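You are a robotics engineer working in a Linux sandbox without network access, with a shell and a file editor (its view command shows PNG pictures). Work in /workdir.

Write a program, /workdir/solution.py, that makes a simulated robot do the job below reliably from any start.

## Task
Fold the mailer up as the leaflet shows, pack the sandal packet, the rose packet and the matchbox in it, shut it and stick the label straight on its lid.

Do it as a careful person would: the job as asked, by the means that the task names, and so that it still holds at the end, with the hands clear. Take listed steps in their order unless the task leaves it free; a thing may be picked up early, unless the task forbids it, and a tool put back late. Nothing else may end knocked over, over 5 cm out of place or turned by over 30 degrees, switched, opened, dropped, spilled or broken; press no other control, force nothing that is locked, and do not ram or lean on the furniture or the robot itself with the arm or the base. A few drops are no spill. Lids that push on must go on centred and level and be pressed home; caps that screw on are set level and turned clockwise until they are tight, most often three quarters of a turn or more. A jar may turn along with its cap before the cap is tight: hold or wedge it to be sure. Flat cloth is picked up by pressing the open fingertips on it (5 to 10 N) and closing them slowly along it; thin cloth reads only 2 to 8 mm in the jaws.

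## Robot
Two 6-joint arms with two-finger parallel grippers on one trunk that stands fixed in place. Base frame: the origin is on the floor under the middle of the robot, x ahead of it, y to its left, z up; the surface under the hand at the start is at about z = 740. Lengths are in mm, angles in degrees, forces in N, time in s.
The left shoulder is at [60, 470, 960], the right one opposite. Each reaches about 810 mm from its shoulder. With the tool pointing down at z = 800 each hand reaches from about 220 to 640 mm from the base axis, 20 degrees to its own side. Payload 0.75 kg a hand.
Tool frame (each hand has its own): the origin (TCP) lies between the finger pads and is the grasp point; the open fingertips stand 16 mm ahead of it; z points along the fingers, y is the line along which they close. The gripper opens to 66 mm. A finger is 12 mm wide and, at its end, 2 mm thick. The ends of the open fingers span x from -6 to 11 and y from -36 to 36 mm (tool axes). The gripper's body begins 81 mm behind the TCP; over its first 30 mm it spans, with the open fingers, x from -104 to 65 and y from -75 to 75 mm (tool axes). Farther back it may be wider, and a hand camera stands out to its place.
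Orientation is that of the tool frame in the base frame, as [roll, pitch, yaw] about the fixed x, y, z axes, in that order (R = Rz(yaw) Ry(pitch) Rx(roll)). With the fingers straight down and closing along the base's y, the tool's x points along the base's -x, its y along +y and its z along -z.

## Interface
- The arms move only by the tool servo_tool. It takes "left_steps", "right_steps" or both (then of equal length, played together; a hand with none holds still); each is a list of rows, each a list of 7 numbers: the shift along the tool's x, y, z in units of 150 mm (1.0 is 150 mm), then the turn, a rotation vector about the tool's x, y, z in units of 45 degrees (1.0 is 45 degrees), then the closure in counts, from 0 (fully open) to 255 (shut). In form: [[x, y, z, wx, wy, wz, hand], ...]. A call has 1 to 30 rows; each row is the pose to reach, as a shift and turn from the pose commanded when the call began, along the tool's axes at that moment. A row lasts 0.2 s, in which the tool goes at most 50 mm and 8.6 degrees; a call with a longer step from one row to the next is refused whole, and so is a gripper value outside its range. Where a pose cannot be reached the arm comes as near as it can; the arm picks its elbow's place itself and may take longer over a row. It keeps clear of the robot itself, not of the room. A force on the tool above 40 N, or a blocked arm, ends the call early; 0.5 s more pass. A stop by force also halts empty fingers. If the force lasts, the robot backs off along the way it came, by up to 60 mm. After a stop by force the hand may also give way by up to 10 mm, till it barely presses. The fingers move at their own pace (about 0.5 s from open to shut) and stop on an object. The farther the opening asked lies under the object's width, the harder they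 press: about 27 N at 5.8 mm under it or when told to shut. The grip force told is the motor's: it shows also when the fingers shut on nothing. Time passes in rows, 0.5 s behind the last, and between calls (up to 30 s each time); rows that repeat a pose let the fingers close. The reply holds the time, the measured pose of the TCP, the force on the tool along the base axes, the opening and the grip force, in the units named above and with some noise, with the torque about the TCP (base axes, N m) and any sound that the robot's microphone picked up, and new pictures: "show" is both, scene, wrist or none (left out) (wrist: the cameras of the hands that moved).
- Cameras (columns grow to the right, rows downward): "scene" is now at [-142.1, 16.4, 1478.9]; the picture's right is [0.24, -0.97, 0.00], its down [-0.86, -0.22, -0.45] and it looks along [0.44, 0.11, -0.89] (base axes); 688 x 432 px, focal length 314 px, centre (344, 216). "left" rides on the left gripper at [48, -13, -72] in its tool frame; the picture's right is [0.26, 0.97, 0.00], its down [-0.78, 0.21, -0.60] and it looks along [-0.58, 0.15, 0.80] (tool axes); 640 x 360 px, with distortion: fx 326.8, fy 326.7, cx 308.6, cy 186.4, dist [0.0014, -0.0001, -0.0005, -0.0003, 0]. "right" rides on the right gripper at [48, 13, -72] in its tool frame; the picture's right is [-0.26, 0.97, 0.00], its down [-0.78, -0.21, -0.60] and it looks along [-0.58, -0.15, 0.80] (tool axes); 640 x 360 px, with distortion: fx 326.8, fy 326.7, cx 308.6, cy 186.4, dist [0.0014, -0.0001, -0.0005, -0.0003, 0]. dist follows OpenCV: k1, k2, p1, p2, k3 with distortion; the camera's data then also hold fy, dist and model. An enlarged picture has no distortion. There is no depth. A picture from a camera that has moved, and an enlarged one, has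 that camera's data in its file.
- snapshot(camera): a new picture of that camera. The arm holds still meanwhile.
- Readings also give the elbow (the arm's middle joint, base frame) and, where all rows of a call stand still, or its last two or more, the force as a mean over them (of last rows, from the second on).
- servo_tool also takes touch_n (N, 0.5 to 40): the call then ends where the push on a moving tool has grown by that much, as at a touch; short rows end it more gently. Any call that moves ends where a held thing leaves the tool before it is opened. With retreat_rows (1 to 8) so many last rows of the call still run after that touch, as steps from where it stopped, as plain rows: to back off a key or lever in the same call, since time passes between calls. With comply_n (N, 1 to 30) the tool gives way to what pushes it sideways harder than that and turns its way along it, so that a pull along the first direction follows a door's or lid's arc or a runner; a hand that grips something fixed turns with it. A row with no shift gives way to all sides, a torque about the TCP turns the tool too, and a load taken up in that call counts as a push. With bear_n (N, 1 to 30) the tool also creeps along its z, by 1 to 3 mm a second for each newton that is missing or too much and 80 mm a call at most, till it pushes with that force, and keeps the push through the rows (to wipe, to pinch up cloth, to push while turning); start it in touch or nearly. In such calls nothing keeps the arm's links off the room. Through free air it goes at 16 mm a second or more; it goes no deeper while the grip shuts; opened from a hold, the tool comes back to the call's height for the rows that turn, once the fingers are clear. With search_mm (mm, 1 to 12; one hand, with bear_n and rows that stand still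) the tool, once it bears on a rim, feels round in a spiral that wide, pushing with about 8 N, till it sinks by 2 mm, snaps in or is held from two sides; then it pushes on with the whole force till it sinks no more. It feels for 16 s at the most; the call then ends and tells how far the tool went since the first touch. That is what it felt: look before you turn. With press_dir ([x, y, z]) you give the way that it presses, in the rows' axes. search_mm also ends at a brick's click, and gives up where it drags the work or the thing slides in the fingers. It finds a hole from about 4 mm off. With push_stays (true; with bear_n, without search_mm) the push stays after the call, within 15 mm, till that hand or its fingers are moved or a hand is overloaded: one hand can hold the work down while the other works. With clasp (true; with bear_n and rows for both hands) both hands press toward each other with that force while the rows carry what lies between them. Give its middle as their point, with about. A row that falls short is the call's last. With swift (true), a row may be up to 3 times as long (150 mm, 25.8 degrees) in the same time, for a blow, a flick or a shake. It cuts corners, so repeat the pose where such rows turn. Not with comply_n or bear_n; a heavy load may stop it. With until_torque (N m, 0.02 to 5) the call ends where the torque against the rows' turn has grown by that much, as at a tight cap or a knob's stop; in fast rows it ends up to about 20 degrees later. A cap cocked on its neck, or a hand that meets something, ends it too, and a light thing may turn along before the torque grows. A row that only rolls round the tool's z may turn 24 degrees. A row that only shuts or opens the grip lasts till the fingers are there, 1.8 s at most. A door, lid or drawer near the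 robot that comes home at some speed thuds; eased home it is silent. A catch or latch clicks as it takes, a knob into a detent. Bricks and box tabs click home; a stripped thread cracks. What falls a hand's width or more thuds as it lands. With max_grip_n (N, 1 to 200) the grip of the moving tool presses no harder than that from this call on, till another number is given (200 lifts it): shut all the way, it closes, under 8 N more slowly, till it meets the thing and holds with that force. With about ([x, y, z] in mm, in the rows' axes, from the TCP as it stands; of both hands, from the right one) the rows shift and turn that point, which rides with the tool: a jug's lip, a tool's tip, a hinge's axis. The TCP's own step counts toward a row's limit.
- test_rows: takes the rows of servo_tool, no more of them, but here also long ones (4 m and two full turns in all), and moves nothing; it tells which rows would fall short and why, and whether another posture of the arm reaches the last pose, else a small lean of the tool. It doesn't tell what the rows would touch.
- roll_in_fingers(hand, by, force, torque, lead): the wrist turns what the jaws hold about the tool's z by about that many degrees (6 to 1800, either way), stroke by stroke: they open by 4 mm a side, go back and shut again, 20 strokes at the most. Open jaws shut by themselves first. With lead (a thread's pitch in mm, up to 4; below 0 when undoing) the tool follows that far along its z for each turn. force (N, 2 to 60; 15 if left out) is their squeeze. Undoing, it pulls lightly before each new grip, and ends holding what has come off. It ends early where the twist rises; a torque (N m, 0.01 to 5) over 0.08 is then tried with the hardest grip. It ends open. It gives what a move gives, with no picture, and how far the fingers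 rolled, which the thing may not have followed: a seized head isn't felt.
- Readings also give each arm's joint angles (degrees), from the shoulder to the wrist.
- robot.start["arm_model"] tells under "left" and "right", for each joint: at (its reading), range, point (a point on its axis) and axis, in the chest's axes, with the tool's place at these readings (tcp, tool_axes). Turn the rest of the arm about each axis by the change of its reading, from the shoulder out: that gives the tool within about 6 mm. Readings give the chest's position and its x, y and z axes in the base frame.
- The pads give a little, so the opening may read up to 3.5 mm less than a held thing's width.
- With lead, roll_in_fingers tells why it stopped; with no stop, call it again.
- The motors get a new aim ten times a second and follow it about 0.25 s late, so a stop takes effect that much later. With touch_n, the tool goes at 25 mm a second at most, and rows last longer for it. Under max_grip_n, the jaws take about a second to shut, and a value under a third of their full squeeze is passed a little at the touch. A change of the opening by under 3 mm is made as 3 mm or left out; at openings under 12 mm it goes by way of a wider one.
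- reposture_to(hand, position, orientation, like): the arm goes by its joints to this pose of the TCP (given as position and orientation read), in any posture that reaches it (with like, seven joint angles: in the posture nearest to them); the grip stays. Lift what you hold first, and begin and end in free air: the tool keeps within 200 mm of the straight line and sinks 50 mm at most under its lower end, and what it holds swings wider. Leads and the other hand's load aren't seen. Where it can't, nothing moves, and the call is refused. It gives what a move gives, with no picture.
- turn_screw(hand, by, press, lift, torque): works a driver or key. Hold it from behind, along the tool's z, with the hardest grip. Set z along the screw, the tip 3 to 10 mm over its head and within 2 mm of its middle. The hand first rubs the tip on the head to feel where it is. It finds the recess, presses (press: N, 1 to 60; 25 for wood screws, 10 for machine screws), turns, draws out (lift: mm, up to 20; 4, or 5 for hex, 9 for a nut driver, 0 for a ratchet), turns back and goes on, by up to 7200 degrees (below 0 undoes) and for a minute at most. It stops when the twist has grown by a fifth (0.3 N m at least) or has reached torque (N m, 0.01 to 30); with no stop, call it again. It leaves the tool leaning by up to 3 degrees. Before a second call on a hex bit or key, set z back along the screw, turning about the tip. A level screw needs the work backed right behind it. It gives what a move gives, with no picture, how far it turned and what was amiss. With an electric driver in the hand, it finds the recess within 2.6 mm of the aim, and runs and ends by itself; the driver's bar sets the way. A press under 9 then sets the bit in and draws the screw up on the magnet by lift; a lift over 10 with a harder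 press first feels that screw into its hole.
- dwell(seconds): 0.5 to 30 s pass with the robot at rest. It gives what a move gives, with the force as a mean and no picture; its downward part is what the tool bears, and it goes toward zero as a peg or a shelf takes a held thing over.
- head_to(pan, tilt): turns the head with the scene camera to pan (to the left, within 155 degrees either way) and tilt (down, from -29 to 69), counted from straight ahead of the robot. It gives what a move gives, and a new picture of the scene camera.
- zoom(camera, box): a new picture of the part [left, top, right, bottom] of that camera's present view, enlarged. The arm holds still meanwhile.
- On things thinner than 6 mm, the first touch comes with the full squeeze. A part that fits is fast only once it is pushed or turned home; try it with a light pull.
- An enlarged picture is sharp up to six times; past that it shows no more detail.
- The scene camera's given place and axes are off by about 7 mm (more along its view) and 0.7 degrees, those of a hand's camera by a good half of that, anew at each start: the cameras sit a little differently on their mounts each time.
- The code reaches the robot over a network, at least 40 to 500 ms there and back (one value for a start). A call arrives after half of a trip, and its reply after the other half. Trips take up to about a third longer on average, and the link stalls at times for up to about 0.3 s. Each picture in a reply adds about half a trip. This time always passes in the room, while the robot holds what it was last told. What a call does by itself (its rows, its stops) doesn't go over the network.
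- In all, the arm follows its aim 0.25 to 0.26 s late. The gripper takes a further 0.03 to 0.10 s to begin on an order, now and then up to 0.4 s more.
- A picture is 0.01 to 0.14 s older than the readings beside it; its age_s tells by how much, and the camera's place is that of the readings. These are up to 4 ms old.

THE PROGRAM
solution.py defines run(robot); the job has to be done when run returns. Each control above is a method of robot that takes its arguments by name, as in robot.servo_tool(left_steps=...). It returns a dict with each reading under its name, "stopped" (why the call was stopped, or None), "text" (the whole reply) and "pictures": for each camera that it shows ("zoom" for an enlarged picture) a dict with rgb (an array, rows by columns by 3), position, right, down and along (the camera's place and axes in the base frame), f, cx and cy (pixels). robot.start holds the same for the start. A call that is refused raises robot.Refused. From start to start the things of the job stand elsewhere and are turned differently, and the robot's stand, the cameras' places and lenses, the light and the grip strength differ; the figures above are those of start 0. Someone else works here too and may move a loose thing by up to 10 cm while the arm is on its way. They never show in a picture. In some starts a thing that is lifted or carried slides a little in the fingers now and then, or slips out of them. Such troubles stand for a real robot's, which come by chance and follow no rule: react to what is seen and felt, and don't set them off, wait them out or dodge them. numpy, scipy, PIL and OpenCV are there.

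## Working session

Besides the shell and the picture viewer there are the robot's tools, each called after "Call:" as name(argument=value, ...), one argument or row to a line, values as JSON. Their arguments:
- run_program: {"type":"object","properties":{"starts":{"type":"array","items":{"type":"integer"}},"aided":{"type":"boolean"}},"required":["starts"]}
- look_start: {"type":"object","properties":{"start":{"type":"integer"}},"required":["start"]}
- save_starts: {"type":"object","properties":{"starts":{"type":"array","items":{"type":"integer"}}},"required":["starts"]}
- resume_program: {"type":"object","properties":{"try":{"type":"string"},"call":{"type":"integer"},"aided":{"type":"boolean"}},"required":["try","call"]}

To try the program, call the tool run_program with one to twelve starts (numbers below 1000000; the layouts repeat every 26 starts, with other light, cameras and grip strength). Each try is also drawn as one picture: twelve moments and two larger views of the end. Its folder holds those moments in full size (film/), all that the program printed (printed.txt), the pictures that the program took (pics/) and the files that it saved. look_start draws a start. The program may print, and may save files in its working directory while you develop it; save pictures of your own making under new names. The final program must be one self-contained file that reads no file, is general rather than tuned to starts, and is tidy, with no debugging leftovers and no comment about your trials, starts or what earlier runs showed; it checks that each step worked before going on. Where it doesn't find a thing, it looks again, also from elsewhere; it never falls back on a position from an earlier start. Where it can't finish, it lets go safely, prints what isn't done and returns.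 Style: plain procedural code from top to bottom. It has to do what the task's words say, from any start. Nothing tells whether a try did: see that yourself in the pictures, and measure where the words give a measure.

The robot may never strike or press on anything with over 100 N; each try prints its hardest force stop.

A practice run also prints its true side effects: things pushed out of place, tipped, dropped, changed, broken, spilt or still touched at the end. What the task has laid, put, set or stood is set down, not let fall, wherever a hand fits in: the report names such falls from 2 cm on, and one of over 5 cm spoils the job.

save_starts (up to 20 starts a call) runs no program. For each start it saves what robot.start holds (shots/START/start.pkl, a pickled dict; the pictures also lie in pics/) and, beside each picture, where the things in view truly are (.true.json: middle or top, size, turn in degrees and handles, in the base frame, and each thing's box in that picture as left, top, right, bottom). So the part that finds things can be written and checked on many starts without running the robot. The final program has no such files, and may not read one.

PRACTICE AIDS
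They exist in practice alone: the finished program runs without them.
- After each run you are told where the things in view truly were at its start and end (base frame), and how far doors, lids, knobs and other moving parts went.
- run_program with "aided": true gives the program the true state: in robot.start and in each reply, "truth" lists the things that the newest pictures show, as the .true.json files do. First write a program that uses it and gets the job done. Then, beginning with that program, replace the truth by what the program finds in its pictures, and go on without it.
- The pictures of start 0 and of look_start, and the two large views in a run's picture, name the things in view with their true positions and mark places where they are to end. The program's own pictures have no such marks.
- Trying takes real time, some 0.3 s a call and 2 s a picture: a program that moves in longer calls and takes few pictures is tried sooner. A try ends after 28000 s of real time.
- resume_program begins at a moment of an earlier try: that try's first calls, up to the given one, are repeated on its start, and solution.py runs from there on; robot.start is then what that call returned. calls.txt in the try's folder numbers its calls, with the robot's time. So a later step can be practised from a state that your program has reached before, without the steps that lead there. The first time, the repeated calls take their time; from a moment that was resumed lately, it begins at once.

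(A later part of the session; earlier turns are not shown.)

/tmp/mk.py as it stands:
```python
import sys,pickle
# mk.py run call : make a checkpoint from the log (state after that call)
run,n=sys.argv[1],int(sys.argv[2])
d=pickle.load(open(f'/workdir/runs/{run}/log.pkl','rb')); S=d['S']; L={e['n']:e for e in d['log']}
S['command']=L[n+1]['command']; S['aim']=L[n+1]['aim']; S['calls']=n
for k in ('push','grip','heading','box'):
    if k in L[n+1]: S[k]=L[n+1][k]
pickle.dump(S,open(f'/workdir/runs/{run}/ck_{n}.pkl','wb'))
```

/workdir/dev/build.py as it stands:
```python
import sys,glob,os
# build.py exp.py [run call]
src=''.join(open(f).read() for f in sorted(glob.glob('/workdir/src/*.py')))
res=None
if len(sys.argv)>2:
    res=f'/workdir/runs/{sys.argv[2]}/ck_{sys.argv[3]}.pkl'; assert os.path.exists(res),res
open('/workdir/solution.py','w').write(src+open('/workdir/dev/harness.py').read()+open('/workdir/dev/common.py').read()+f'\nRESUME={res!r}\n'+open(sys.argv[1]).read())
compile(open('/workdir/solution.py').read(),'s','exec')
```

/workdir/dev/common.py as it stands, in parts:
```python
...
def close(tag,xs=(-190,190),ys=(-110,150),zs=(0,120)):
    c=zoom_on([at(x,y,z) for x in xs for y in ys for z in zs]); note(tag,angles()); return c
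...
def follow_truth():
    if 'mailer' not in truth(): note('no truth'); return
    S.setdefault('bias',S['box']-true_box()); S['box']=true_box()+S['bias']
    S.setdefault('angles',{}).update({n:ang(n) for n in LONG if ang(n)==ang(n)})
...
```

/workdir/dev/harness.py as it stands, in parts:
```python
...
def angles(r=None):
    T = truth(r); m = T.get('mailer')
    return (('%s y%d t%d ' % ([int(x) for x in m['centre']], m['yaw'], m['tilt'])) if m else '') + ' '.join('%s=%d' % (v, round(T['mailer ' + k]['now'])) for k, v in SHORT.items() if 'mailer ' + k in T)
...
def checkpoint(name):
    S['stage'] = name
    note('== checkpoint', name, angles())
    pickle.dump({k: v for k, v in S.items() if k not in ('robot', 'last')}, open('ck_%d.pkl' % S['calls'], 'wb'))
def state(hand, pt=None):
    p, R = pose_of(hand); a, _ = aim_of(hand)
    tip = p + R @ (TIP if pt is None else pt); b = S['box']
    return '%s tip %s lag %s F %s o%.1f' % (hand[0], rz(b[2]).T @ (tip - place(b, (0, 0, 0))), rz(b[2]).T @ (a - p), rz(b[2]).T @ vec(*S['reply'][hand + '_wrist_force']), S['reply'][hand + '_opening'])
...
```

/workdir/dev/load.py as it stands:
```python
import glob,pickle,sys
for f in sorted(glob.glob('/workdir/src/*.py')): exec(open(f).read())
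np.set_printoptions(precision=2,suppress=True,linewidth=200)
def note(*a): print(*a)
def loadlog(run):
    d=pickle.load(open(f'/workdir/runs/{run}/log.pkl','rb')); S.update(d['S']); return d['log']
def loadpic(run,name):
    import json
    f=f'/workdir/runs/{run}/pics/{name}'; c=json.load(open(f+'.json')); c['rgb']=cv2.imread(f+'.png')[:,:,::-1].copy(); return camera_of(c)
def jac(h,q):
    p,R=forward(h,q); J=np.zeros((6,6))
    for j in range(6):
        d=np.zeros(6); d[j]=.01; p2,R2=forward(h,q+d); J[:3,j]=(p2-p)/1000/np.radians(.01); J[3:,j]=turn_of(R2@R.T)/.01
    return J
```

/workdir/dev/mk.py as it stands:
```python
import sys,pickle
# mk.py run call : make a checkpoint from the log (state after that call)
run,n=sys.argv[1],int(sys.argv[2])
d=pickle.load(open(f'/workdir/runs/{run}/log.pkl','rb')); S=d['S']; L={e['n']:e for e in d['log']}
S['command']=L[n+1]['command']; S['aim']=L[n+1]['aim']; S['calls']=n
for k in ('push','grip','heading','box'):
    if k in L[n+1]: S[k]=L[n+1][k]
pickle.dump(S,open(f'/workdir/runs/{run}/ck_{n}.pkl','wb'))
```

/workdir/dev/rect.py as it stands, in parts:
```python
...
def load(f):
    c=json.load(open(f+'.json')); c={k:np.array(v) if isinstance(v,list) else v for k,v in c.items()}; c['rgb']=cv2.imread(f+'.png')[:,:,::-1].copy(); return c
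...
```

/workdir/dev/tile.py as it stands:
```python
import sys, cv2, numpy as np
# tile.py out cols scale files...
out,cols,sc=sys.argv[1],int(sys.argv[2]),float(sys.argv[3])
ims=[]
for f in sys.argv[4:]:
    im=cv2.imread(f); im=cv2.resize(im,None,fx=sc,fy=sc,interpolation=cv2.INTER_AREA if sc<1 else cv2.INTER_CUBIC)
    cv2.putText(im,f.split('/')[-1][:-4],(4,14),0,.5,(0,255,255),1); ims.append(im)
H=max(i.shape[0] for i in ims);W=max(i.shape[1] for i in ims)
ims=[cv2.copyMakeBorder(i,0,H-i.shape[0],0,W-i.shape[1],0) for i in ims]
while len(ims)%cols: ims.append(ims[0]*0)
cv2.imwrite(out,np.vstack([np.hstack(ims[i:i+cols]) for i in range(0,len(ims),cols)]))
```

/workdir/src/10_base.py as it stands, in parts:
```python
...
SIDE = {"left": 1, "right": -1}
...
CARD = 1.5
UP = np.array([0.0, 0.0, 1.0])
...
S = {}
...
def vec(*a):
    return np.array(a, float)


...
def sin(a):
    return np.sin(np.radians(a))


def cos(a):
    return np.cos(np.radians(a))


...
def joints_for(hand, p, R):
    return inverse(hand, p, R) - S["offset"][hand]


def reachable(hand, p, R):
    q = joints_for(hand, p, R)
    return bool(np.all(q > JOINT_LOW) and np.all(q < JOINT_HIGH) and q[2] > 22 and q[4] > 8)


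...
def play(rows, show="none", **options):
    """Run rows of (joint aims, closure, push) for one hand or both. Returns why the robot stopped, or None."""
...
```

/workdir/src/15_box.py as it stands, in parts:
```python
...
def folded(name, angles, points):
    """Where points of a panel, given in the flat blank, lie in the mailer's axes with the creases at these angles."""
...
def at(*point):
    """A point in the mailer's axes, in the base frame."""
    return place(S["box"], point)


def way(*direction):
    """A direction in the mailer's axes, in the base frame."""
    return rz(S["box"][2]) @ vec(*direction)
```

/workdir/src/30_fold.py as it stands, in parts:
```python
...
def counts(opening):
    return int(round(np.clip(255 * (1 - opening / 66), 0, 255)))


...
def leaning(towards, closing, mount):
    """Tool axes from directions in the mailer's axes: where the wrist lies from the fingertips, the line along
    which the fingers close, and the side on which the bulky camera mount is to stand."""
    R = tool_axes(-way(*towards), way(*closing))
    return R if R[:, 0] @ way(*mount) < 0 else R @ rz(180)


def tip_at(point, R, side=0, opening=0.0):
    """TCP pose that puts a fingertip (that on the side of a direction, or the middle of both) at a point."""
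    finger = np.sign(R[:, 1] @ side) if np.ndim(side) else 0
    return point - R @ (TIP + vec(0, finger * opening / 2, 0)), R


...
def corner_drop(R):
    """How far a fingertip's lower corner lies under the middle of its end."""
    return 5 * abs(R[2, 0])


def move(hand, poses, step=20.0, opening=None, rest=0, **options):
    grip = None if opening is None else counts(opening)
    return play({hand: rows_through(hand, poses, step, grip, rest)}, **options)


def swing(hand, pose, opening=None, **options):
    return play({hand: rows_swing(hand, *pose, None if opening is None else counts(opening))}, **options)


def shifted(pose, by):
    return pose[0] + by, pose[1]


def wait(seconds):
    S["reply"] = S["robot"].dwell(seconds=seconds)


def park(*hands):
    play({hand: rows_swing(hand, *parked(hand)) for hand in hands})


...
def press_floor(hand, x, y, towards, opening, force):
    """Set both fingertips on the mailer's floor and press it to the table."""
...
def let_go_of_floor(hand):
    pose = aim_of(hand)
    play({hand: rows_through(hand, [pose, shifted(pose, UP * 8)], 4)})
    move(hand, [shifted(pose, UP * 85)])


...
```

```bash
cd /workdir && cat $(ls -d runs/* | tail -1)/notes.txt
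```

```text
[55] A
[58]   down r tip [96.5 75.4  1.3] lag [ 2.3 -1.9 -0.5] F [-1.5  0.6 17.3] o51.4 [ 96.4 101.1   0.7] [96.6 49.8  2. ]
[59]   pinched 46.7 6.5 [96.6 96.4  0.8] [96.4 49.7  2. ] [365, -8, 741] y-94 t0 F=16 B=0 eRF=0 eRB=0 oR=0 tR=0 iR=0 lid=0 tuck=0 wR=0
[60]   tilt 3 43.5 0.1 [97.4 92.9  4.2] [96.8 49.5  2.1] [365, -8, 741] y-94 t0 F=16 B=0 eRF=0 eRB=0 oR=0 tR=0 iR=0 lid=0 tuck=0 wR=0
[62]   after [360, -10, 741] y-93 t0 F=16 B=0 eRF=0 eRB=0 oR=0 tR=0 iR=0 lid=0 tuck=0 wR=0
[62] B
[65]   down r tip [97.3 74.9  1.4] lag [ 1.5 -1.3 -1. ] F [ 5.7 -6.2 26.9] o51.2 [ 97.3 100.5   0.4] [97.4 49.3  2.3]
[66]   pinched 47.2 9.0 [97.8 98.6  0.5] [97.7 51.4  2.2] [363, -10, 741] y-93 t0 F=16 B=0 eRF=0 eRB=0 oR=0 tR=0 iR=0 lid=0 tuck=0 wR=0
[67]   tilt 20 42.1 0.0 [99.6 90.1 16.7] [98.7 50.5  2.7] [365, -10, 741] y-95 t0 F=16 B=0 eRF=0 eRB=0 oR=0 tR=0 iR=0 lid=1 tuck=0 wR=0
[69]   after [360, -12, 741] y-94 t0 F=16 B=0 eRF=0 eRB=0 oR=0 tR=0 iR=0 lid=0 tuck=0 wR=0
[69] C
[72]   down r tip [99.1 74.8  1.1] lag [-0.2 -1.2 -0.8] F [-4.5  3.8 30.2] o51.2 [ 99.1 100.4   0.2] [99.  49.2  2.1]
[73]   pinched 46.2 12.8 [99.4 99.3  0.4] [99.1 53.1  2.1] [364, -12, 741] y-94 t0 F=16 B=0 eRF=0 eRB=0 oR=0 tR=0 iR=0 lid=0 tuck=0 wR=0
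[74]   tilt 20 41.8 0.0 [102.8  92.5  16.9] [101.4  53.2   2.8] [363, -13, 744] y-95 t2 F=16 B=8 eRF=1 eRB=2 oR=2 tR=0 iR=0 lid=1 tuck=0 wR=0
[76]   after [357, -13, 741] y-95 t0 F=16 B=2 eRF=1 eRB=1 oR=0 tR=0 iR=0 lid=0 tuck=0 wR=0
```

```bash
cd /workdir && for r in 008 009 014 015 016; do echo == $r; cut -c1-170 runs/${r}_start7/notes.txt | head -14; done; sed -n '/^def experiment/,$p' runs/015_start7/solution.py | head -40
```

```text
== 008
[26] l tip [-53.   29.8  15.8] lag [-1.9  0.2 -0.8] F [-4.3 -7.9  4.3] o0.0
[27] l tip [-55.1  28.5   1.8] lag [-0.5  1.8 -0.6] F [ 7.3  5.7 22.6] o0.0 [372, 42, 741] y-100 t0 F=0 B=0 eLF=0 eLB=0 eRB=0 oL=0 tL=0 iL=0 lid=0 wL=0
[29] r tip [  56.8 -108.3   14.4] lag [-1.7  0.4  0.5] F [ 2.  -0.7  4.9] o66.1
[30] r tip [  57.  -108.2    0.5] lag [-1.6  0.4 -2.7] F [10.1 -2.9  9.6] o65.8
[31] down [372, 42, 741] y-100 t0 F=0 B=0 eLF=0 eRF=0 eLB=0 oL=0 oR=0 tL=0 tR=0 iL=0
[31] == checkpoint down [372, 42, 741] y-100 t0 F=0 B=0 eLF=0 eRF=0 eLB=0 oL=0 oR=0 tL=0 tR=0 iL=0
[32] -103 r tip [  56.8 -100.6    0.5] lag [-1.5 -2.3 -0.7] F [ 9.  -4.1  5.3] o66.1 [372, 42, 741] y-100 t0 F=0 B=0 eLF=0 eRF=0 eLB=0 oL=0 oR=0 tL=0 tR=0 iL=0
[33] -100 r tip [  56.6 -100.5    0.5] lag [-1.2  0.6 -0.7] F [ 9.6 -6.3  4.6] o66.1 [372, 42, 741] y-100 t0 F=0 B=0 eLF=0 eRF=0 eLB=0 oL=0 oR=0 tL=0 tR=0 iL=0
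[34] -99 r tip [ 56.4 -98.4   0.5] lag [-0.6 -0.2 -0.9] F [ 9.  -7.   6.3] o66.1 [373, 42, 741] y-99 t0 F=0 B=0 eLF=0 eRF=0 eLB=0 oL=0 oR=0 tL=0 tR=0 iL=0
[35] -99 r tip [ 59.3 -87.7   0.4] lag [ -3.6 -10.6  -1.2] F [ 6.7 -7.6  5.2] o66.1 [379, 42, 741] y-94 t0 F=0 B=0 eLF=0 eRF=0 eLB=0 oL=0 oR=0 tL=0 tR=0 iL=0
[36] edge [380, 42, 741] y-94 t0 F=0 B=0 eLF=0 eRF=0 eLB=0 oL=0 oR=0 tL=0 tR=0 iL=0
[37] 5 r tip [ 59.6 -81.7   3.9] lag [ -4.5 -16.3  -2.1] F [-1.7 -0.1 -6.5] o66.1 [380, 42, 741] y-94 t0 F=0 B=0 eLF=0 eRF=0 eLB=0 oL=0 oR=0 tL=0 tR=0 iL=0
[38] 10 r tip [ 59.1 -82.7   6.3] lag [ -4.1 -14.7  -0.9] F [-2.3  1.1 -5.9] o66.1 [380, 42, 741] y-94 t0 F=0 B=0 eLF=0 eRF=0 eLB=0 oL=0 oR=0 tL=0 tR=0 iL=0
[39] 10 [380, 42, 741] y-94 t0 F=0 B=0 eLF=0 eRF=0 eLB=0 oL=0 oR=0 tL=0 tR=0 iL=0
== 009
[26] l tip [20.1 35.3 15.1] lag [-2.1 -0.2 -0. ] F [-6.1 -9.6  4. ] o0.0
[27] l tip [17.7 33.4  1.7] lag [-0.4  2.  -0.5] F [ 8.1  5.2 22.4] o0.0 [372, 42, 741] y-100 t0 F=0 B=0 eRF=0 eLB=0 eRB=0 oL=0 oR=0 tR=0 lid=0 wR=0
[29] r tip [  26.4 -108.2   14.5] lag [-1.2  0.3  0.3] F [ 0.5 -0.5  3.6] o66.1
[30] r tip [  26.6 -108.2    0.6] lag [-1.3  0.4 -2.8] F [10.2 -2.4 10.3] o66.1
[31] down [372, 43, 741] y-100 t0 F=0 B=0 eLF=0 eRF=0 eLB=0 eRB=0 oL=0 oR=0 tR=0 lid=0
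[31] == checkpoint down [372, 43, 741] y-100 t0 F=0 B=0 eLF=0 eRF=0 eLB=0 eRB=0 oL=0 oR=0 tR=0 lid=0
[32] -103 r tip [  25.6 -105.6    0.5] lag [-0.   3.  -0.9] F [ 8.4 -4.7  6.7] o66.1 [372, 43, 741] y-100 t0 F=0 B=0 eLF=0 eRF=0 eLB=0 eRB=0 oL=0 oR=0 tR=0 lid=0
[33] -100 r tip [  26.1 -100.1    0.5] lag [-0.5  0.2 -0.7] F [10.4 -5.2  4.1] o66.1 [372, 43, 741] y-100 t0 F=0 B=0 eLF=0 eRF=0 eLB=0 eRB=0 oL=0 oR=0 tR=0 lid=0
[34] -99 r tip [ 25.6 -99.9   0.4] lag [ 0.3  1.3 -0.9] F [ 4.9 -7.6  6.8] o66.1 [372, 43, 741] y-100 t0 F=0 B=0 eLF=0 eRF=0 eLB=0 eRB=0 oL=0 oR=0 tR=0 lid=0
[35] -99 r tip [ 25.5 -99.8   0.4] lag [ 0.6  1.4 -0.9] F [ 3.9 -8.9  6. ] o66.1 [372, 43, 741] y-100 t0 F=0 B=0 eLF=0 eRF=0 eLB=0 eRB=0 oL=0 oR=0 tR=0 lid=0
[36] edge [372, 43, 741] y-100 t0 F=0 B=0 eLF=0 eRF=0 eLB=0 eRB=0 oL=0 oR=0 tR=0 lid=0
[37] 5 r tip [ 25.4 -99.8   0.5] lag [0.7 1.8 1.3] F [-9.9 -2.8 -6.6] o66.1 [372, 43, 741] y-100 t0 F=0 B=0 eLF=0 eRF=0 eLB=0 eRB=0 oL=0 oR=0 tR=0 lid=0
[38] 10 r tip [ 25.4 -99.7   2.5] lag [0.6 2.5 2.8] F [-4.7 -3.7 -7.7] o66.1 [372, 43, 741] y-100 t0 F=2 B=0 eLF=0 eRF=0 eLB=0 eRB=0 oL=0 oR=0 tR=0 lid=0
[39] 10 [372, 43, 741] y-100 t0 F=2 B=0 eLF=0 eRF=0 eLB=0 eRB=0 oL=0 oR=0 tR=0 lid=0
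== 014
[28] pinched 49.9 8.5
[29] pried 42.0 0.0 5.6
[31] left 8.3
[31] == checkpoint pried [347, 45, 863] y-100 t63 F=8 B=-2 eLF=0 eRF=0 eLB=0 oL=0 oR=0 tL=0 tR=0 iL=0
[32]   !! row 22 (row 22: joint 6 at its end (1 is at the shoulder); short by 5.0 mm and 7.0 degrees)
[33]   !! row 1 (row 1: joint 6 at its end (1 is at the shoulder); short by 8.0 mm and 4.0 degrees)
[34]   !! row 1 (row 1: joint 6 at its end (1 is at the shoulder); short by 5.0 mm and 2.0 degrees)
[34] l tip [-32.7 -11.   83.9] lag [0. 0. 0.] F [-1.1 -3.7  7.6] o36.5
[36]   !! row 4 (row 4: the arm would meet the robot's body; short by 10.0 mm and 0.0 degrees)
[36] r tip [  51.6 -112.8   31.2] lag [0. 0. 0.] F [-0.9  0.5  2.4] o66.1
[37] to 60 r tip [ 53.1 -71.6  24.4] lag [-2.7  1.2  5.4] F [-0.8  0.2 -5.9] o66.1 8.8
[38] back 8.8
[39] 5s 8.8
[40] to 90 r tip [ 51.6 -53.9  32.5] lag [-1.2  1.3  3.7] F [ 6.7 -2.1  2.8] o66.1 8.8
== 015
[30] start l tip [-34.6 -63.7  17.5] lag [-0.3 -2.3  1.5] F [-6.6 -8.4 16.2] o42.0 ([371.0, 41.0, 741.0], 0) 5.6
[32] 0 l tip [-33.9 -64.2  18.7] lag [-1.  -1.9  0.4] F [ 4.   7.  -5.5] o43.5 ([372.0, 41.0, 748.0], 8) 7.7
[34] 3 l tip [-34.2 -66.2  21. ] lag [-0.6  0.1  1.1] F [11.9 17.1 -7.4] o43.5 ([369.0, 42.0, 753.0], 12) 9.0
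[36] 6 l tip [-35.5 -67.7  22.4] lag [0.6 1.4 2.9] F [11.4 16.6 -7.4] o43.5 ([367.0, 43.0, 755.0], 13) 9.1
[38] 10 l tip [-35.2 -67.6  26.3] lag [0.3 1.3 3. ] F [12.4 17.9 -8.1] o43.5 ([367.0, 43.0, 761.0], 15) 8.3
[40] 16 l tip [-34.8 -66.8  31.5] lag [-0.1  0.6  3.7] F [ 9.  10.9 -7. ] o43.5 ([368.0, 42.0, 766.0], 15) 8.3
== 016
[28] -20 14 30 0 l tip [-33.2 -17.3   2.4] lag [-1.6 -2.5 -0.8] F [-4.5 -6.2 16.8] o49.0 [372.0, 41.0, 741.0] 0
[30]   !! row 23 (row 23: joint 2 at its end (1 is at the shoulder); short by 3.0 mm and 3.0 degrees)
[31]   !! row 2 (row 2: joint 2 at its end (1 is at the shoulder); short by 4.0 mm and 5.0 degrees)
[31] -20 14 45 0 l tip [-34.9 -18.7   2.4] lag [0. 0. 0.] F [ -7.5 -11.   19.2] o48.4 [372.0, 41.0, 741.0] 0
[33]   !! stopped in row 8 (left hand): the force on the tool passed its limit at 46 N (the readings are from after the stop); the commanded pose is now the measured one
[34]   !! row 15 (row 15: joint 2 at its end (1 is at the shoulder); short by 4.0 mm and 4.0 degrees)
[34] -20 21 45 0 l tip [-37.8 -21.9   2. ] lag [0. 0. 0.] F [-2.4 -4.   0.9] o49.9 [371.0, 42.0, 741.0] 0
[37] -20 21 5 38 l tip [-31.9 -20.2   5.4] lag [ 1.6  0.7 -0.2] F [-0.3  0.7 29.7] o49.3 [372.0, 40.0, 741.0] 0
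[40] -44 14 45 0 l tip [-35.4 -42.9   2.1] lag [ 0.4 -1.1 -0.5] F [-3.8 -4.2 21.8] o47.8 [370.0, 41.0, 750.0] 6
def experiment():
    h='left'; S['push'][h]=-UP*14; S['grip'][h]=counts(43)
    def z(tag):
        S['robot'].zoom(camera='left',box=[300,100,460,190]); m=truth().get('mailer'); note(tag,state(h),m and (m['centre'],m['tilt']),ang('front wall'))
    z('start')
    p,R=aim_of(h)
    for dz in (0,3,6,10,16):
        play({h:rows_through(h,[(p+UP*dz,R)],step=2,rest=2)},show='wrist'); z(dz)
```

```bash
cd /workdir
cat > dev/e6.py <<'EOF'
def tan(a): return np.tan(np.radians(a))
def raise_front(hand='right', x=35):
    R = leaning((0.6, -0.1, 1), (0, 1, 0), (1, 0, 0))
    rear = way(0, -1, 0)
    def pose(a, opening=66, back=0):
        y, z = (-51 - 48 * cos(a), 48 * sin(a) - 12) if a < 90 else (-51 - 36 * cos(a), 36 * sin(a))
        return tip_at(at(x, y - 0.75 - back, max(z, 1 + corner_drop(R))), R, rear, opening)
    a0 = S['angles']['front']
    swing(hand, shifted(pose(a0, back=7), UP * 70), 66, max_grip_n=200)
    move(hand, [shifted(pose(a0, back=7), UP * 10), pose(a0, back=7)], step=10, rest=1)
    note(state(hand), angles())
    move(hand, [pose(a0), (*pose(a0), -rear * 2.5)], step=4, rest=1)
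    note(state(hand), angles())
    move(hand, [(*pose(a), -rear * 2.5) for a in np.linspace(a0 + 5, 85, 12)], step=5, rest=1)
    note(state(hand), angles())
def wall_pose(b, w, x, side):
    crease = vec(x, 51 - 102 * cos(b), 102 * sin(b) + 0.75)
    along = vec(0, cos(w), sin(w))
    R = leaning(along + vec(tan(side), 0, 0), (0, sin(w), -cos(w)), (1, 0, 0))
    return tip_at(at(*(crease + along * 24)), R)
def experiment():
    follow_truth()
    press_floor('left', -40, 22, (-0.7, 0, 1), 36, 14)
    raise_front(); close('raised')
    h = 'right'
    p, R = wall_pose(0, 95, 40, 31)
    play({h: [(joints_for(h, p + way(0, o / 2, 0), R), counts(o), np.zeros(3)) for o in (66, 60, 50, 40, 30, 20, 10, 0, 0, 0)]}, show='wrist')
    note(state(h), angles())
    let_go_of_floor('left')
    press_floor('left', -45, 82, (-0.7, 0.15, 1), 16, 10); close('holding'); checkpoint('grasped')
    def W(b, f=0): return (*wall_pose(b, 95 - 30 * b / 120, 40, 31 + 9 * b / 120), way(0, cos(b), -sin(b)) * f)
    for b0, b1 in ((0, 30), (30, 60)):
        move(h, [W(b, b / 25) for b in np.linspace(b0, b1, 7)[1:]], step=10, rest=1); note(state(h)); close(b1, zs=(0, 200))
    let_go_of_floor('left'); park('left'); close('left gone', zs=(0, 200)); checkpoint('rolled60')
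    for b0, b1 in ((60, 90), (90, 110), (110, 122)):
        move(h, [W(b, 3) for b in np.linspace(b0, b1, 7)[1:]], step=10, rest=1); note(state(h)); close(b1, zs=(0, 200))
    wait(8)
    for b0, b1 in ((122, 60), (60, 0)):
        move(h, [W(b, 1) for b in np.linspace(b0, b1, 7)[1:]], step=10, rest=1); note(state(h)); close(b1, zs=(0, 200))
    checkpoint('rolled')
EOF
cat > /tmp/chk.py <<'EOF'
exec(open('/workdir/dev/load.py').read())
loadlog('019_start13'); S['box']=vec(369,-6,-93.5)
exec(open('/workdir/dev/e6.py').read())
for b in (0,30,60,90,110,122):
    p,R=wall_pose(b,95-30*b/120,40,31+9*b/120); print(b,p,joints_for('right',p,R),reachable('right',p,R))
for a in ((-40,22,(-.7,0,1)),(-45,82,(-.7,.15,1))):
    t=a[2]; R = leaning(t, np.cross(t, UP), UP - vec(*t) * (1, 1, 0)); p,R=tip_at(at(a[0],a[1],3),R); print(joints_for('left',p,R))
EOF
python3 /tmp/chk.py
```

```text
0 [311.85 -52.98 777.04] [ 54.09  31.39 111.    53.46  18.02  95.11] True
30 [330.2  -54.59 827.73] [ 48.74  27.07 106.21  45.91  32.4  104.29] True
60 [372.03 -57.61 864.12] [ 41.8   28.92  95.55  44.2   47.72 108.1 ] True
90 [427.29 -61.43 876.25] [ 35.14  37.18  79.87  44.84  61.95 111.25] True
110 [464.84 -64.02 868.76] [ 31.48  45.67  67.    46.    70.42 114.04] True
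122 [485.54 -65.45 858.5 ] [ 29.65  51.76  58.29  46.92  75.16 116.2 ] True
[-44.37  44.46  90.3  -51.64  33.77  94.97]
[-38.15  55.16  67.66 -41.45  52.32  96.35]
```

```bash
cd /workdir && python3 dev/build.py dev/e6.py 019_start13 55
```

```text
(no output)
```

Call:
resume_program(
  try="019_start13",
  call=55,
  aided=true,
)

```text
start 13: the program ran to its end; ended at 227 s after 34 calls; force stops 0; side effects: order front is still touched; picture: runs/021_start13/film.png
truly, at the start (base frame, mm): mailer middle [345.0, -61.0, 741.0], turned -97.0 degrees; sandal packet middle [479.0, -261.0, 751.0], turned 126.0 degrees; mailer inside top [349.0, -62.0, 742.0], turned -97.0 degrees; rose packet middle [578.0, -277.0, 751.0], turned -85.0 degrees; matchbox middle [311.0, -288.0, 748.0], turned -100.0 degrees; label middle [575.0, 231.0, 815.0], turned -82.0 degrees; mailer right inner wall middle [326.0, -222.0, 741.0], turned to 0.0 degrees (shut 90.0, open 0.0); mailer right wall top middle [329.0, -197.0, 741.0], turned to -0.0 degrees (shut 90.0, open 0.0); mailer right outer wall middle [332.0, -170.0, 741.0], turned to -0.0 degrees (shut 90.0, open 0.0); mailer right back ear middle [405.0, -174.0, 741.0], turned to 0.0 degrees (shut 90.0, open 0.0); green pot middle [330.0, -360.0, 762.0], turned -90.0 degrees; mailer right front ear middle [260.0, -157.0, 741.0], turned to -0.0 degrees (shut 90.0, open 0.0); mailer right lid wing middle [483.0, -173.0, 741.0], turned to 0.0 degrees (shut 90.0, open 0.0); mailer back wall middle [419.0, -70.0, 741.0], turned to -0.0 degrees (shut 90.0, open 0.0); mailer front wall middle [271.0, -52.0, 741.0], turned to 0.0 degrees (shut 90.0, open 0.0); mailer left front ear middle [284.0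, 52.0, 741.0], turned to -0.0 degrees (shut 90.0, open 0.0)
truly, at the end (base frame, mm): mailer middle [372.0, -13.0, 743.0], turned -95.0 degrees; sandal packet middle [479.0, -261.0, 751.0], turned 126.0 degrees; mailer inside top [376.0, -14.0, 744.0], turned -95.0 degrees; rose packet middle [578.0, -277.0, 751.0], turned -85.0 degrees; matchbox middle [311.0, -288.0, 748.0], turned -100.0 degrees; label middle [575.0, 231.0, 815.0], turned -82.0 degrees; mailer front wall middle [318.0, -8.0, 767.0], turned to 83.7 degrees (shut 90.0, open 0.0); mailer right front ear middle [310.0, -113.0, 768.0], turned to -0.3 degrees (shut 90.0, open 0.0); mailer right outer wall middle [363.0, -123.0, 747.0], turned to 1.0 degrees (shut 90.0, open 0.0); mailer right wall top middle [361.0, -149.0, 748.0], turned to 0.0 degrees (shut 90.0, open 0.0); mailer right inner wall middle [359.0, -175.0, 749.0], turned to -0.0 degrees (shut 90.0, open 0.0); mailer back wall middle [445.0, -19.0, 753.0], turned to 22.9 degrees (shut 90.0, open 0.0); mailer right back ear middle [435.0, -124.0, 755.0], turned to 1.3 degrees (shut 90.0, open 0.0); mailer left front ear middle [327.0, 96.0, 763.0], turned to -1.1 degrees (shut 90.0, open 0.0); mailer left outer wall middle [381.0, 96.0, 741.0], turned to 1.5 degrees (shut 90.0, open 0.0); mailer left wall top middle [383.0, 123.0, 741.0], turned to 1.1 degrees (shut 90.0, open 0.0)
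truly, parts that move: mailer right inner wall turns from 90 (shut) to 0 (open) degrees: 0 at the start, 0 to 0 on the way, -0 at the end; mailer right wall top turns from 90 (shut) to 0 (open) degrees: -0 at the start, -0 to -0 on the way, 0 at the end; mailer right outer wall turns from 90 (shut) to 0 (open) degrees: -0 at the start, -0 to 2.1 on the way, 1 at the end; mailer right back ear turns from 90 (shut) to 0 (open) degrees: 0 at the start, 0 to 3 on the way, 1.3 at the end; mailer right front ear turns from 90 (shut) to 0 (open) degrees: -0 at the start, -0.3 to 0.1 on the way, -0.3 at the end; mailer right lid wing turns from 90 (shut) to 0 (open) degrees: 0 at the start, 0 to 0.9 on the way, 0.9 at the end; mailer back wall turns from 90 (shut) to 0 (open) degrees: -0 at the start, -0 to 56.9 on the way, 22.9 at the end; mailer front wall turns from 90 (shut) to 0 (open) degrees: 0 at the start, 0 to 85.7 on the way, 83.7 at the end
```

```bash
cd /workdir && cat > dev/last.sh <<'EOF'
#!/bin/bash
# last.sh [cols scale] : print notes of the last run, tile its zoom pictures into view/a.png
cd /workdir; R=$(ls -d runs/* | tail -1); cut -c1-220 $R/notes.txt
Z=$(ls $R/pics/*_zoom.png 2>/dev/null | tail -${3:-12}); [ -n "$Z" ] && python3 dev/tile.py view/a.png ${1:-3} ${2:-0.7} $Z
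EOF
chmod +x dev/last.sh; dev/last.sh
```

```text
[60] r tip [ 36.8 -68.2   7.6] lag [-0.3 -3.7 -1.6] F [ 5.9 -2.1  4.4] o65.8 [365, -8, 741] y-94 t0 F=16 B=0 eLF=0 eRF=0 eLB=0 oL=0 oR=0 tL=0 tR=0 iL=0
[61] r tip [ 36.3 -63.    7.7] lag [ 0.1 -2.  -1.7] F [ 6.6 -7.6  3.9] o65.9 [365, -8, 741] y-94 t0 F=17 B=0 eLF=0 eRF=0 eLB=0 oL=0 oR=0 tL=0 tR=0 iL=0
[62] r tip [ 36.4 -22.   40.4] lag [ 0.  -0.9 -2.2] F [ 6.3 -7.6  3.3] o65.9 [365, -8, 741] y-94 t0 F=86 B=0 eLF=0 eRF=0 eLB=0 oL=0 oR=0 tL=0 tR=0 iL=0
[63] raised [365, -8, 741] y-94 t0 F=86 B=0 eLF=0 eRF=0 eLB=0 oL=0 oR=0 tL=0 tR=0 iL=0
[64] r tip [ 38.4 -52.1  23.5] lag [ 1.6 -0.9  1.2] F [-13.2   8.3  -6. ] o1.0 [366, -8, 741] y-93 t0 F=83 B=0 eLF=0 eRF=0 eLB=0 oL=0 oR=0 tL=0 tR=0 iL=0
[70] holding [366, -9, 742] y-93 t1 F=82 B=1 eRF=0 eLB=0 oL=0 oR=0 tL=0 tR=0 lid=0 wL=0
[70] == checkpoint grasped [366, -9, 742] y-93 t1 F=82 B=1 eRF=0 eLB=0 oL=0 oR=0 tL=0 tR=0 lid=0 wL=0
[71] r tip [ 39.5 -36.1  73.8] lag [ 0.5 -0.2  1.9] F [-3.  -0.2 -8.1] o1.0
[72] 30 [372, -10, 766] y-93 t30 F=62 B=30 eRF=0 eLB=0 oL=0 oR=0 tL=0 tR=0 lid=0 wL=0
[73] r tip [ 38.5   0.3 109.1] lag [1.6 3.8 3.5] F [ 3.4 -8.7 -0.3] o1.0
[74] 60 [389, -11, 784] y-93 t57 F=43 B=57 eRF=0 eLB=0 oL=1 oR=1 tL=0 tR=0 lid=0 wL=0
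[78] left gone [405, -17, 790] y-94 t46 F=54 B=38 eLF=0 eRF=0 eRB=0 oL=1 oR=1 tL=0 tR=0 iR=0 lid=5
[78] == checkpoint rolled60 [405, -17, 790] y-94 t46 F=54 B=38 eLF=0 eRF=0 eRB=0 oL=1 oR=1 tL=0 tR=0 iR=0 lid=5
[79] r tip [ 42.8  57.6 119.3] lag [-2.6  0.5  6.2] F [ 7.1 -9.8  0.3] o1.0
[80] 90 [450, -19, 800] y-95 t48 F=60 B=38 eLF=0 eRF=0 eRB=0 oL=1 oR=1 tL=0 tR=0 iR=0 lid=5
[81] r tip [ 39.2  89.8 111.9] lag [1.  5.  6.8] F [  7.9 -12.5   1. ] o1.0
[82] 110 [480, -16, 794] y-95 t49 F=64 B=42 eLF=0 eRF=0 eRB=0 oL=1 oR=1 tR=0 iR=0 lid=5 wR=1
[83] r tip [ 32.6 102.3 104.6] lag [ 7.6 12.7  4.3] F [  8.4 -15.6   3.4] o1.0
[84] 122 [491, -11, 787] y-95 t50 F=67 B=47 eLF=0 eRF=0 eRB=3 oL=1 oR=2 tR=0 iR=0 lid=6
[86] r tip [ 43.3   5.9 108.8] lag [-3.2 -1.7  3.8] F [-8.3  8.7 -4.5] o1.0
[87] 60 [405, -17, 792] y-94 t42 F=58 B=34 eLF=0 eRF=0 eRB=1 oL=1 oR=1 tL=0 tR=0 iR=0 lid=4
[88] r tip [ 42.2 -46.8  26.8] lag [-2.2 -6.  -2.1] F [0.2 1.9 4. ] o1.0
[89] 0 [372, -13, 743] y-95 t2 F=84 B=23 eLF=-1 eRF=0 eRB=1 oL=2 oR=1 tL=1 tR=0 iR=0
[89] == checkpoint rolled [372, -13, 743] y-95 t2 F=84 B=23 eLF=-1 eRF=0 eRB=1 oL=2 oR=1 tL=1 tR=0 iR=0
```

View /workdir/view/a.png

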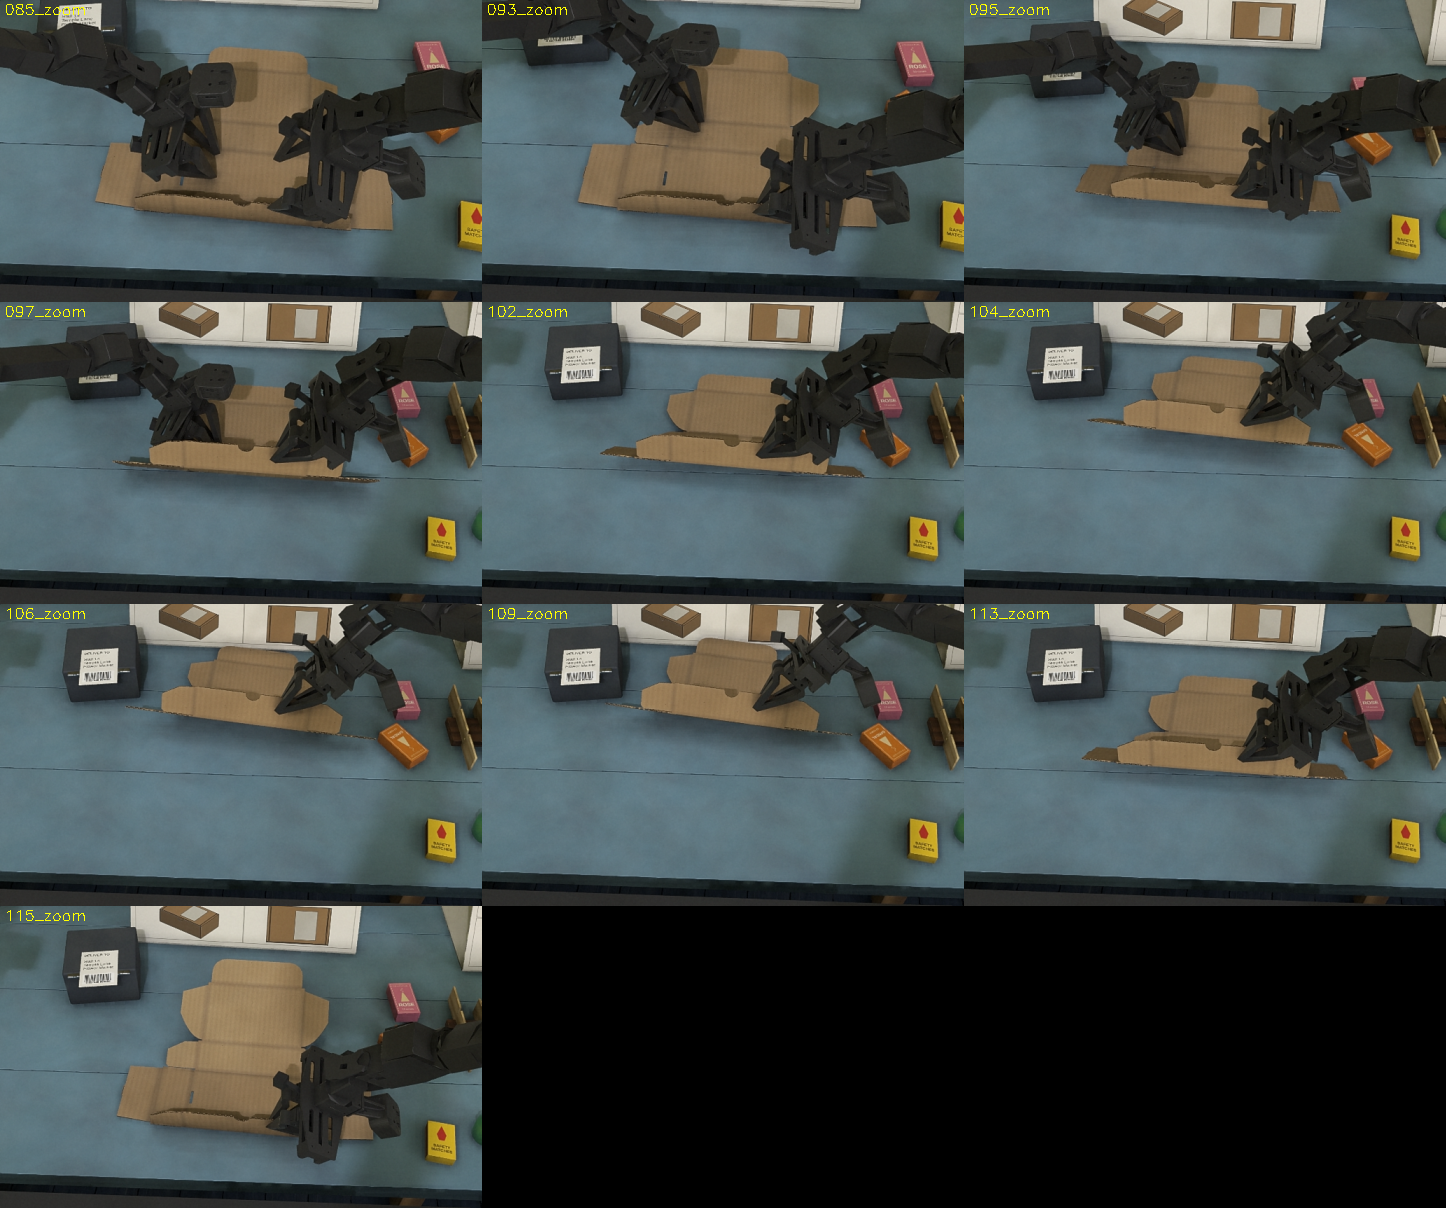

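```bash
cd /workdir && python3 dev/mk.py 021_start13 67 && cat > dev/e7.py <<'EOF'
def tan(a): return np.tan(np.radians(a))
def wall_pose(b, w, x, side):
    crease = vec(x, 51 - 102 * cos(b), 102 * sin(b) + 0.75)
    along = vec(0, cos(w), sin(w))
    R = leaning(along + vec(tan(side), 0, 0), (0, sin(w), -cos(w)), (1, 0, 0))
    return tip_at(at(*(crease + along * 24)), R)
def press(hand, x, y, R, opening, force):
    pose = tip_at(at(x, y, CARD + corner_drop(R)), R)
    swing(hand, shifted(pose, UP * 85), opening, max_grip_n=200)
    move(hand, [shifted(pose, UP * 10)], rest=2)
    move(hand, [pose, (*pose, -UP * force)], step=4, rest=1)
def fold_ear(hand, end):
    s = -SIDE[hand]; name = hand + (' front ear' if end < 0 else ' back ear'); wall = 'front' if end < 0 else 'back'
    R = leaning((0.7 * s, 0, 1), (0, 1, 0), (s, 0, 0)) if end < 0 else leaning((0.7 * s, 0, 1), (1, 0, 0), (0, -1, 0))
    def pose(e, lift=0):
        p = folded(name, {wall: 83, name: e}, (s * 113, end * 68, -4))
        return tip_at(at(*p) + UP * lift, R)
    swing(hand, pose(-35, 90), 0)
    move(hand, [pose(-35, 30), pose(-35)], step=12, rest=1); note(state(hand), angles())
    move(hand, [pose(e) for e in np.linspace(-20, 130, 11)], step=8, rest=2); note(state(hand)); close('ear')
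    wait(6)
    move(hand, [pose(e) for e in np.linspace(110, 55, 4)] + [pose(55, 90)], step=12); note(state(hand), angles())
def experiment():
    h = 'right'
    press('left', -50, 150, leaning((-0.7, 0.2, 1), (1, 0, 0), (0, 1, 0)), 0, 14)
    def W(b, f=0): return (*wall_pose(b, 95 - 30 * b / 120, 40, 31 + 9 * b / 120), way(0, cos(b), -sin(b)) * f + way(0, sin(b), cos(b)) * min(2, b / 40) * (f > 1))
    for b0, b1 in ((0, 45), (45, 90), (90, 123)):
        move(h, [W(b, 2) for b in np.linspace(b0, b1, 7)[1:]], step=10, rest=1); note(state(h)); close(b1, zs=(0, 200))
    wait(8)
    move(h, [W(b, 1) for b in np.linspace(115, 72, 5)], step=10, rest=1); note(state(h), angles())
    let_go_of_floor('left'); park('left'); close('left gone', zs=(0, 200))
    move(h, [W(b, 1) for b in np.linspace(65, 0, 8)], step=10, rest=1); close('down', zs=(0, 200)); follow_truth()
    checkpoint('rolled')
    press_floor('left', -40, 10, (-0.7, -0.1, 1), 30, 14)
    move(h, [(*wall_pose(0, w, 40, 31), way(0, sin(w), -cos(w)) * (95 - w) / 10) for w in np.linspace(90, 50, 6)], step=6, rest=1); note(state(h)); close('over', zs=(0, 200))
    wait(8)
    move(h, [wall_pose(0, w, 40, 31) for w in np.linspace(60, 100, 4)], step=8)
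    move(h, [wall_pose(0, 100, 40, 31)], opening=25, rest=2)
    move(h, [shifted(wall_pose(0, 100, 40, 31), way(30, -8, 70))]); note(angles()); follow_truth()
    checkpoint('walls')
    fold_ear(h, -1); fold_ear(h, 1); park(h); close('ears', zs=(0, 200)); checkpoint('ears')
EOF
python3 dev/build.py dev/e7.py 021_start13 67; sed -n 64,68p runs/021_start13/calls.txt
```

```text
64 184.6 s servo_tool
65 186.4 s servo_tool
66 187.8 s servo_tool
67 189.2 s servo_tool
68 191.0 s servo_tool
```

Call:
resume_program(
  try="021_start13",
  call=67,
  aided=true,
)

```text
start 13: the program ran to its end; ended at 298 s after 42 calls; force stops 0; side effects: order is still touched; picture: runs/022_start13/film.png
truly, at the start (base frame, mm): mailer middle [345.0, -61.0, 741.0], turned -97.0 degrees; sandal packet middle [479.0, -261.0, 751.0], turned 126.0 degrees; mailer inside top [349.0, -62.0, 742.0], turned -97.0 degrees; rose packet middle [578.0, -277.0, 751.0], turned -85.0 degrees; matchbox middle [311.0, -288.0, 748.0], turned -100.0 degrees; label middle [575.0, 231.0, 815.0], turned -82.0 degrees; mailer right inner wall middle [326.0, -222.0, 741.0], turned to 0.0 degrees (shut 90.0, open 0.0); mailer right wall top middle [329.0, -197.0, 741.0], turned to -0.0 degrees (shut 90.0, open 0.0); mailer right outer wall middle [332.0, -170.0, 741.0], turned to -0.0 degrees (shut 90.0, open 0.0); mailer right back ear middle [405.0, -174.0, 741.0], turned to 0.0 degrees (shut 90.0, open 0.0); green pot middle [330.0, -360.0, 762.0], turned -90.0 degrees; mailer right front ear middle [260.0, -157.0, 741.0], turned to -0.0 degrees (shut 90.0, open 0.0); mailer right lid wing middle [483.0, -173.0, 741.0], turned to 0.0 degrees (shut 90.0, open 0.0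); mailer back wall middle [419.0, -70.0, 741.0], turned to -0.0 degrees (shut 90.0, open 0.0); mailer front wall middle [271.0, -52.0, 741.0], turned to 0.0 degrees (shut 90.0, open 0.0); mailer left front ear middle [284.0, 52.0, 741.0], turned to -0.0 degrees (shut 90.0, open 0.0)
truly, at the end (base frame, mm): mailer middle [369.0, -13.0, 741.0], turned -92.0 degrees; sandal packet middle [479.0, -261.0, 751.0], turned 126.0 degrees; mailer inside top [373.0, -13.0, 742.0], turned -92.0 degrees; rose packet middle [578.0, -277.0, 751.0], turned -85.0 degrees; matchbox middle [311.0, -288.0, 748.0], turned -100.0 degrees; label middle [575.0, 231.0, 815.0], turned -82.0 degrees; mailer left outer wall middle [373.0, 97.0, 741.0], turned to 0.6 degrees (shut 90.0, open 0.0); mailer back wall middle [443.0, -15.0, 750.0], turned to 21.2 degrees (shut 90.0, open 0.0); mailer left back ear middle [445.0, 90.0, 749.0], turned to 1.0 degrees (shut 90.0, open 0.0); mailer left wall top middle [374.0, 124.0, 742.0], turned to 1.2 degrees (shut 90.0, open 0.0); mailer front wall middle [309.0, -11.0, 763.0], turned to 67.0 degrees (shut 90.0, open 0.0); mailer left front ear middle [313.0, 95.0, 761.0], turned to -1.3 degrees (shut 90.0, open 0.0); mailer left inner wall middle [375.0, 149.0, 743.0], turned to 1.0 degrees (shut 90.0, open 0.0); mailer left lid wing middle [513.0, 77.0, 784.0], turned to 1.4 degrees (shut 90.0, open 0.0); mailer lid middle [509.0, -18.0, 783.0], turned to 8.5 degrees (shut 90.0, open 0.0); mailer right front ear middle [326.0, -101.0, 770.0], turned to 71.9 degrees (shut 90.0, open 0.0)
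truly, parts that move: mailer right inner wall turns from 90 (shut) to 0 (open) degrees: 0 at the start, 0 to 0 on the way, 0 at the end; mailer right wall top turns from 90 (shut) to 0 (open) degrees: -0 at the start, -0 to -0 on the way, 0 at the end; mailer right outer wall turns from 90 (shut) to 0 (open) degrees: -0 at the start, -0 to 2.1 on the way, 0.6 at the end; mailer right back ear turns from 90 (shut) to 0 (open) degrees: 0 at the start, 0 to 1.4 on the way, 1.2 at the end; mailer right front ear turns from 90 (shut) to 0 (open) degrees: -0 at the start, -0.1 to 123.3 on the way, 71.9 at the end; mailer right lid wing turns from 90 (shut) to 0 (open) degrees: 0 at the start, 0 to 1.3 on the way, 1.3 at the end; mailer back wall turns from 90 (shut) to 0 (open) degrees: -0 at the start, -0 to 46.8 on the way, 21.2 at the end; mailer front wall turns from 90 (shut) to 0 (open) degrees: 0 at the start, 0 to 118.9 on the way, 67 at the end
```

```bash
cd /workdir && dev/last.sh
```

```text
[69]   !! row 3 (row 3: joint 2 at its end (1 is at the shoulder); short by 8.0 mm and 0.0 degrees)
[70]   !! row 3 (row 3: joint 2 at its end (1 is at the shoulder); short by 5.0 mm and 0.0 degrees)
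[71] r tip [ 44.  -12.   96.2] lag [-3.9 -6.2  0.5] F [ 6.1 -7.4  1.1] o1.0
[72] 45 [399, -16, 797] y-95 t22 F=74 B=6 eRF=0 eLB=0 oL=0 oR=0 tR=0 lid=6 tuck=2 wL=0
[73] r tip [ 41.3  56.9 121.6] lag [-1.2  1.3  3.9] F [  7.2 -11.4   1.8] o1.0
[74] 90 [452, -14, 808] y-95 t45 F=63 B=17 eRF=0 eLB=0 oL=0 oR=0 tL=0 tR=0 iL=0 lid=26 wL=0
[75] r tip [ 34.  106.6 103.5] lag [6.3 9.9 4.3] F [  8.6 -17.6   4.2] o1.0
[76] 123 [494, -12, 786] y-94 t49 F=68 B=47 eLF=-12 eRF=0 eLB=0 oL=0 oR=2 tL=0 iL=0 wL=0
[78] r tip [ 42.7  25.7 116.5] lag [-2.6 -0.7  4.5] F [-9.1 10.9 -3.8] o1.0 [421, -18, 797] y-94 t46 F=56 B=30 eRF=0 eLB=0 oL=0 oR=1 tL=0 tR=0 lid=13 wL=0
[82] left gone [420, -18, 798] y-94 t46 F=56 B=30 eLF=-1 eRF=0 eRB=1 oL=0 oR=1 tL=0 tR=0 iR=0 lid=13
[84] down [372, -14, 743] y-95 t2 F=84 B=21 eLF=-1 eRF=0 eRB=1 oL=2 oR=1 tL=1 tR=0 iR=0
[84] == checkpoint rolled [372, -14, 743] y-95 t2 F=84 B=21 eLF=-1 eRF=0 eRB=1 oL=2 oR=1 tL=1 tR=0 iR=0
[88] r tip [ 37.6 -36.3  21.7] lag [ 2.5  0.6 -2.5] F [  6.4 -11.8   9. ] o3.2
[89] over [373, -12, 741] y-91 t0 F=119 B=21 eLF=-4 eRF=0 eLB=1 oL=1 oR=1 tL=1 tR=0 iL=1
[93] [370, -13, 741] y-92 t0 F=70 B=21 eLF=-1 eRF=0 eLB=1 oL=1 oR=1 tL=1 iL=1 wL=1
[93] == checkpoint walls [370, -13, 741] y-92 t0 F=70 B=21 eLF=-1 eRF=0 eLB=1 oL=1 oR=1 tL=1 iL=1 wL=1
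[95] r tip [106.4 -72.1  15.1] lag [-1.4 -1.7 -0.1] F [ 5.5 -4.8  5.2] o0.0 [370, -13, 741] y-92 t0 F=72 B=21 eLF=-1 eRF=7 eLB=1 oL=1 oR=1 tL=1 tR=0 iR=0
[96] r tip [ 70.6 -26.3  21.1] lag [-2.7 -1.1 -0.4] F [ 6.3 -4.   4.4] o0.0
[97] ear [370, -13, 741] y-92 t0 F=67 B=21 eLF=-1 eRF=123 eLB=1 oL=1 oR=1 tL=1 tR=0 iR=0
[99] r tip [106.1 -30.3 111.2] lag [-1.9 -1.2 -0.9] F [-0.4 -1.1 -5.9] o0.0 [370, -13, 741] y-92 t0 F=67 B=21 eLF=-1 eRF=72 eLB=1 oL=1 oR=1 tL=1 tR=0 iL=1
[102]   !! row 1 (row 1: joint 6 at its end (1 is at the shoulder); short by 10.0 mm and 1.0 degrees)
[102] r tip [105.   74.4 100.7] lag [0. 0. 0.] F [ 2.9 -3.9  2.9] o0.0 [370, -13, 741] y-92 t0 F=67 B=21 eLF=-1 eLB=1 eRB=1 oL=1 oR=1 tL=1 iL=1 wR=1
[103]   !! row 2 (row 2: joint 6 at its end (1 is at the shoulder); short by 8.0 mm and 1.0 degrees)
[103] r tip [105.3  73.7  90.1] lag [0. 0. 0.] F [ 1.5 -0.7  2.8] o0.0
[104] ear [370, -13, 741] y-92 t0 F=67 B=21 eLF=-1 eLB=1 eRB=1 oL=1 oR=1 tL=1 iL=1 wR=1
[106]   !! row 2 (row 2: joint 6 at its end (1 is at the shoulder); short by 11.0 mm and 1.0 degrees)
[106] r tip [100.4  64.7  77.7] lag [0. 0. 0.] F [-0.6  1.3  2.5] o0.0 [370, -13, 741] y-92 t0 F=67 B=21 eLF=-1 eLB=1 eRB=1 oL=1 oR=1 tL=1 tR=0 wR=1
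[109] ears [369, -13, 741] y-92 t0 F=67 B=21 eLF=-1 eRF=72 eLB=1 oL=1 tL=1 iL=1 lid=8 wL=1
[109] == checkpoint ears [369, -13, 741] y-92 t0 F=67 B=21 eLF=-1 eRF=72 eLB=1 oL=1 tL=1 iL=1 lid=8 wL=1
```

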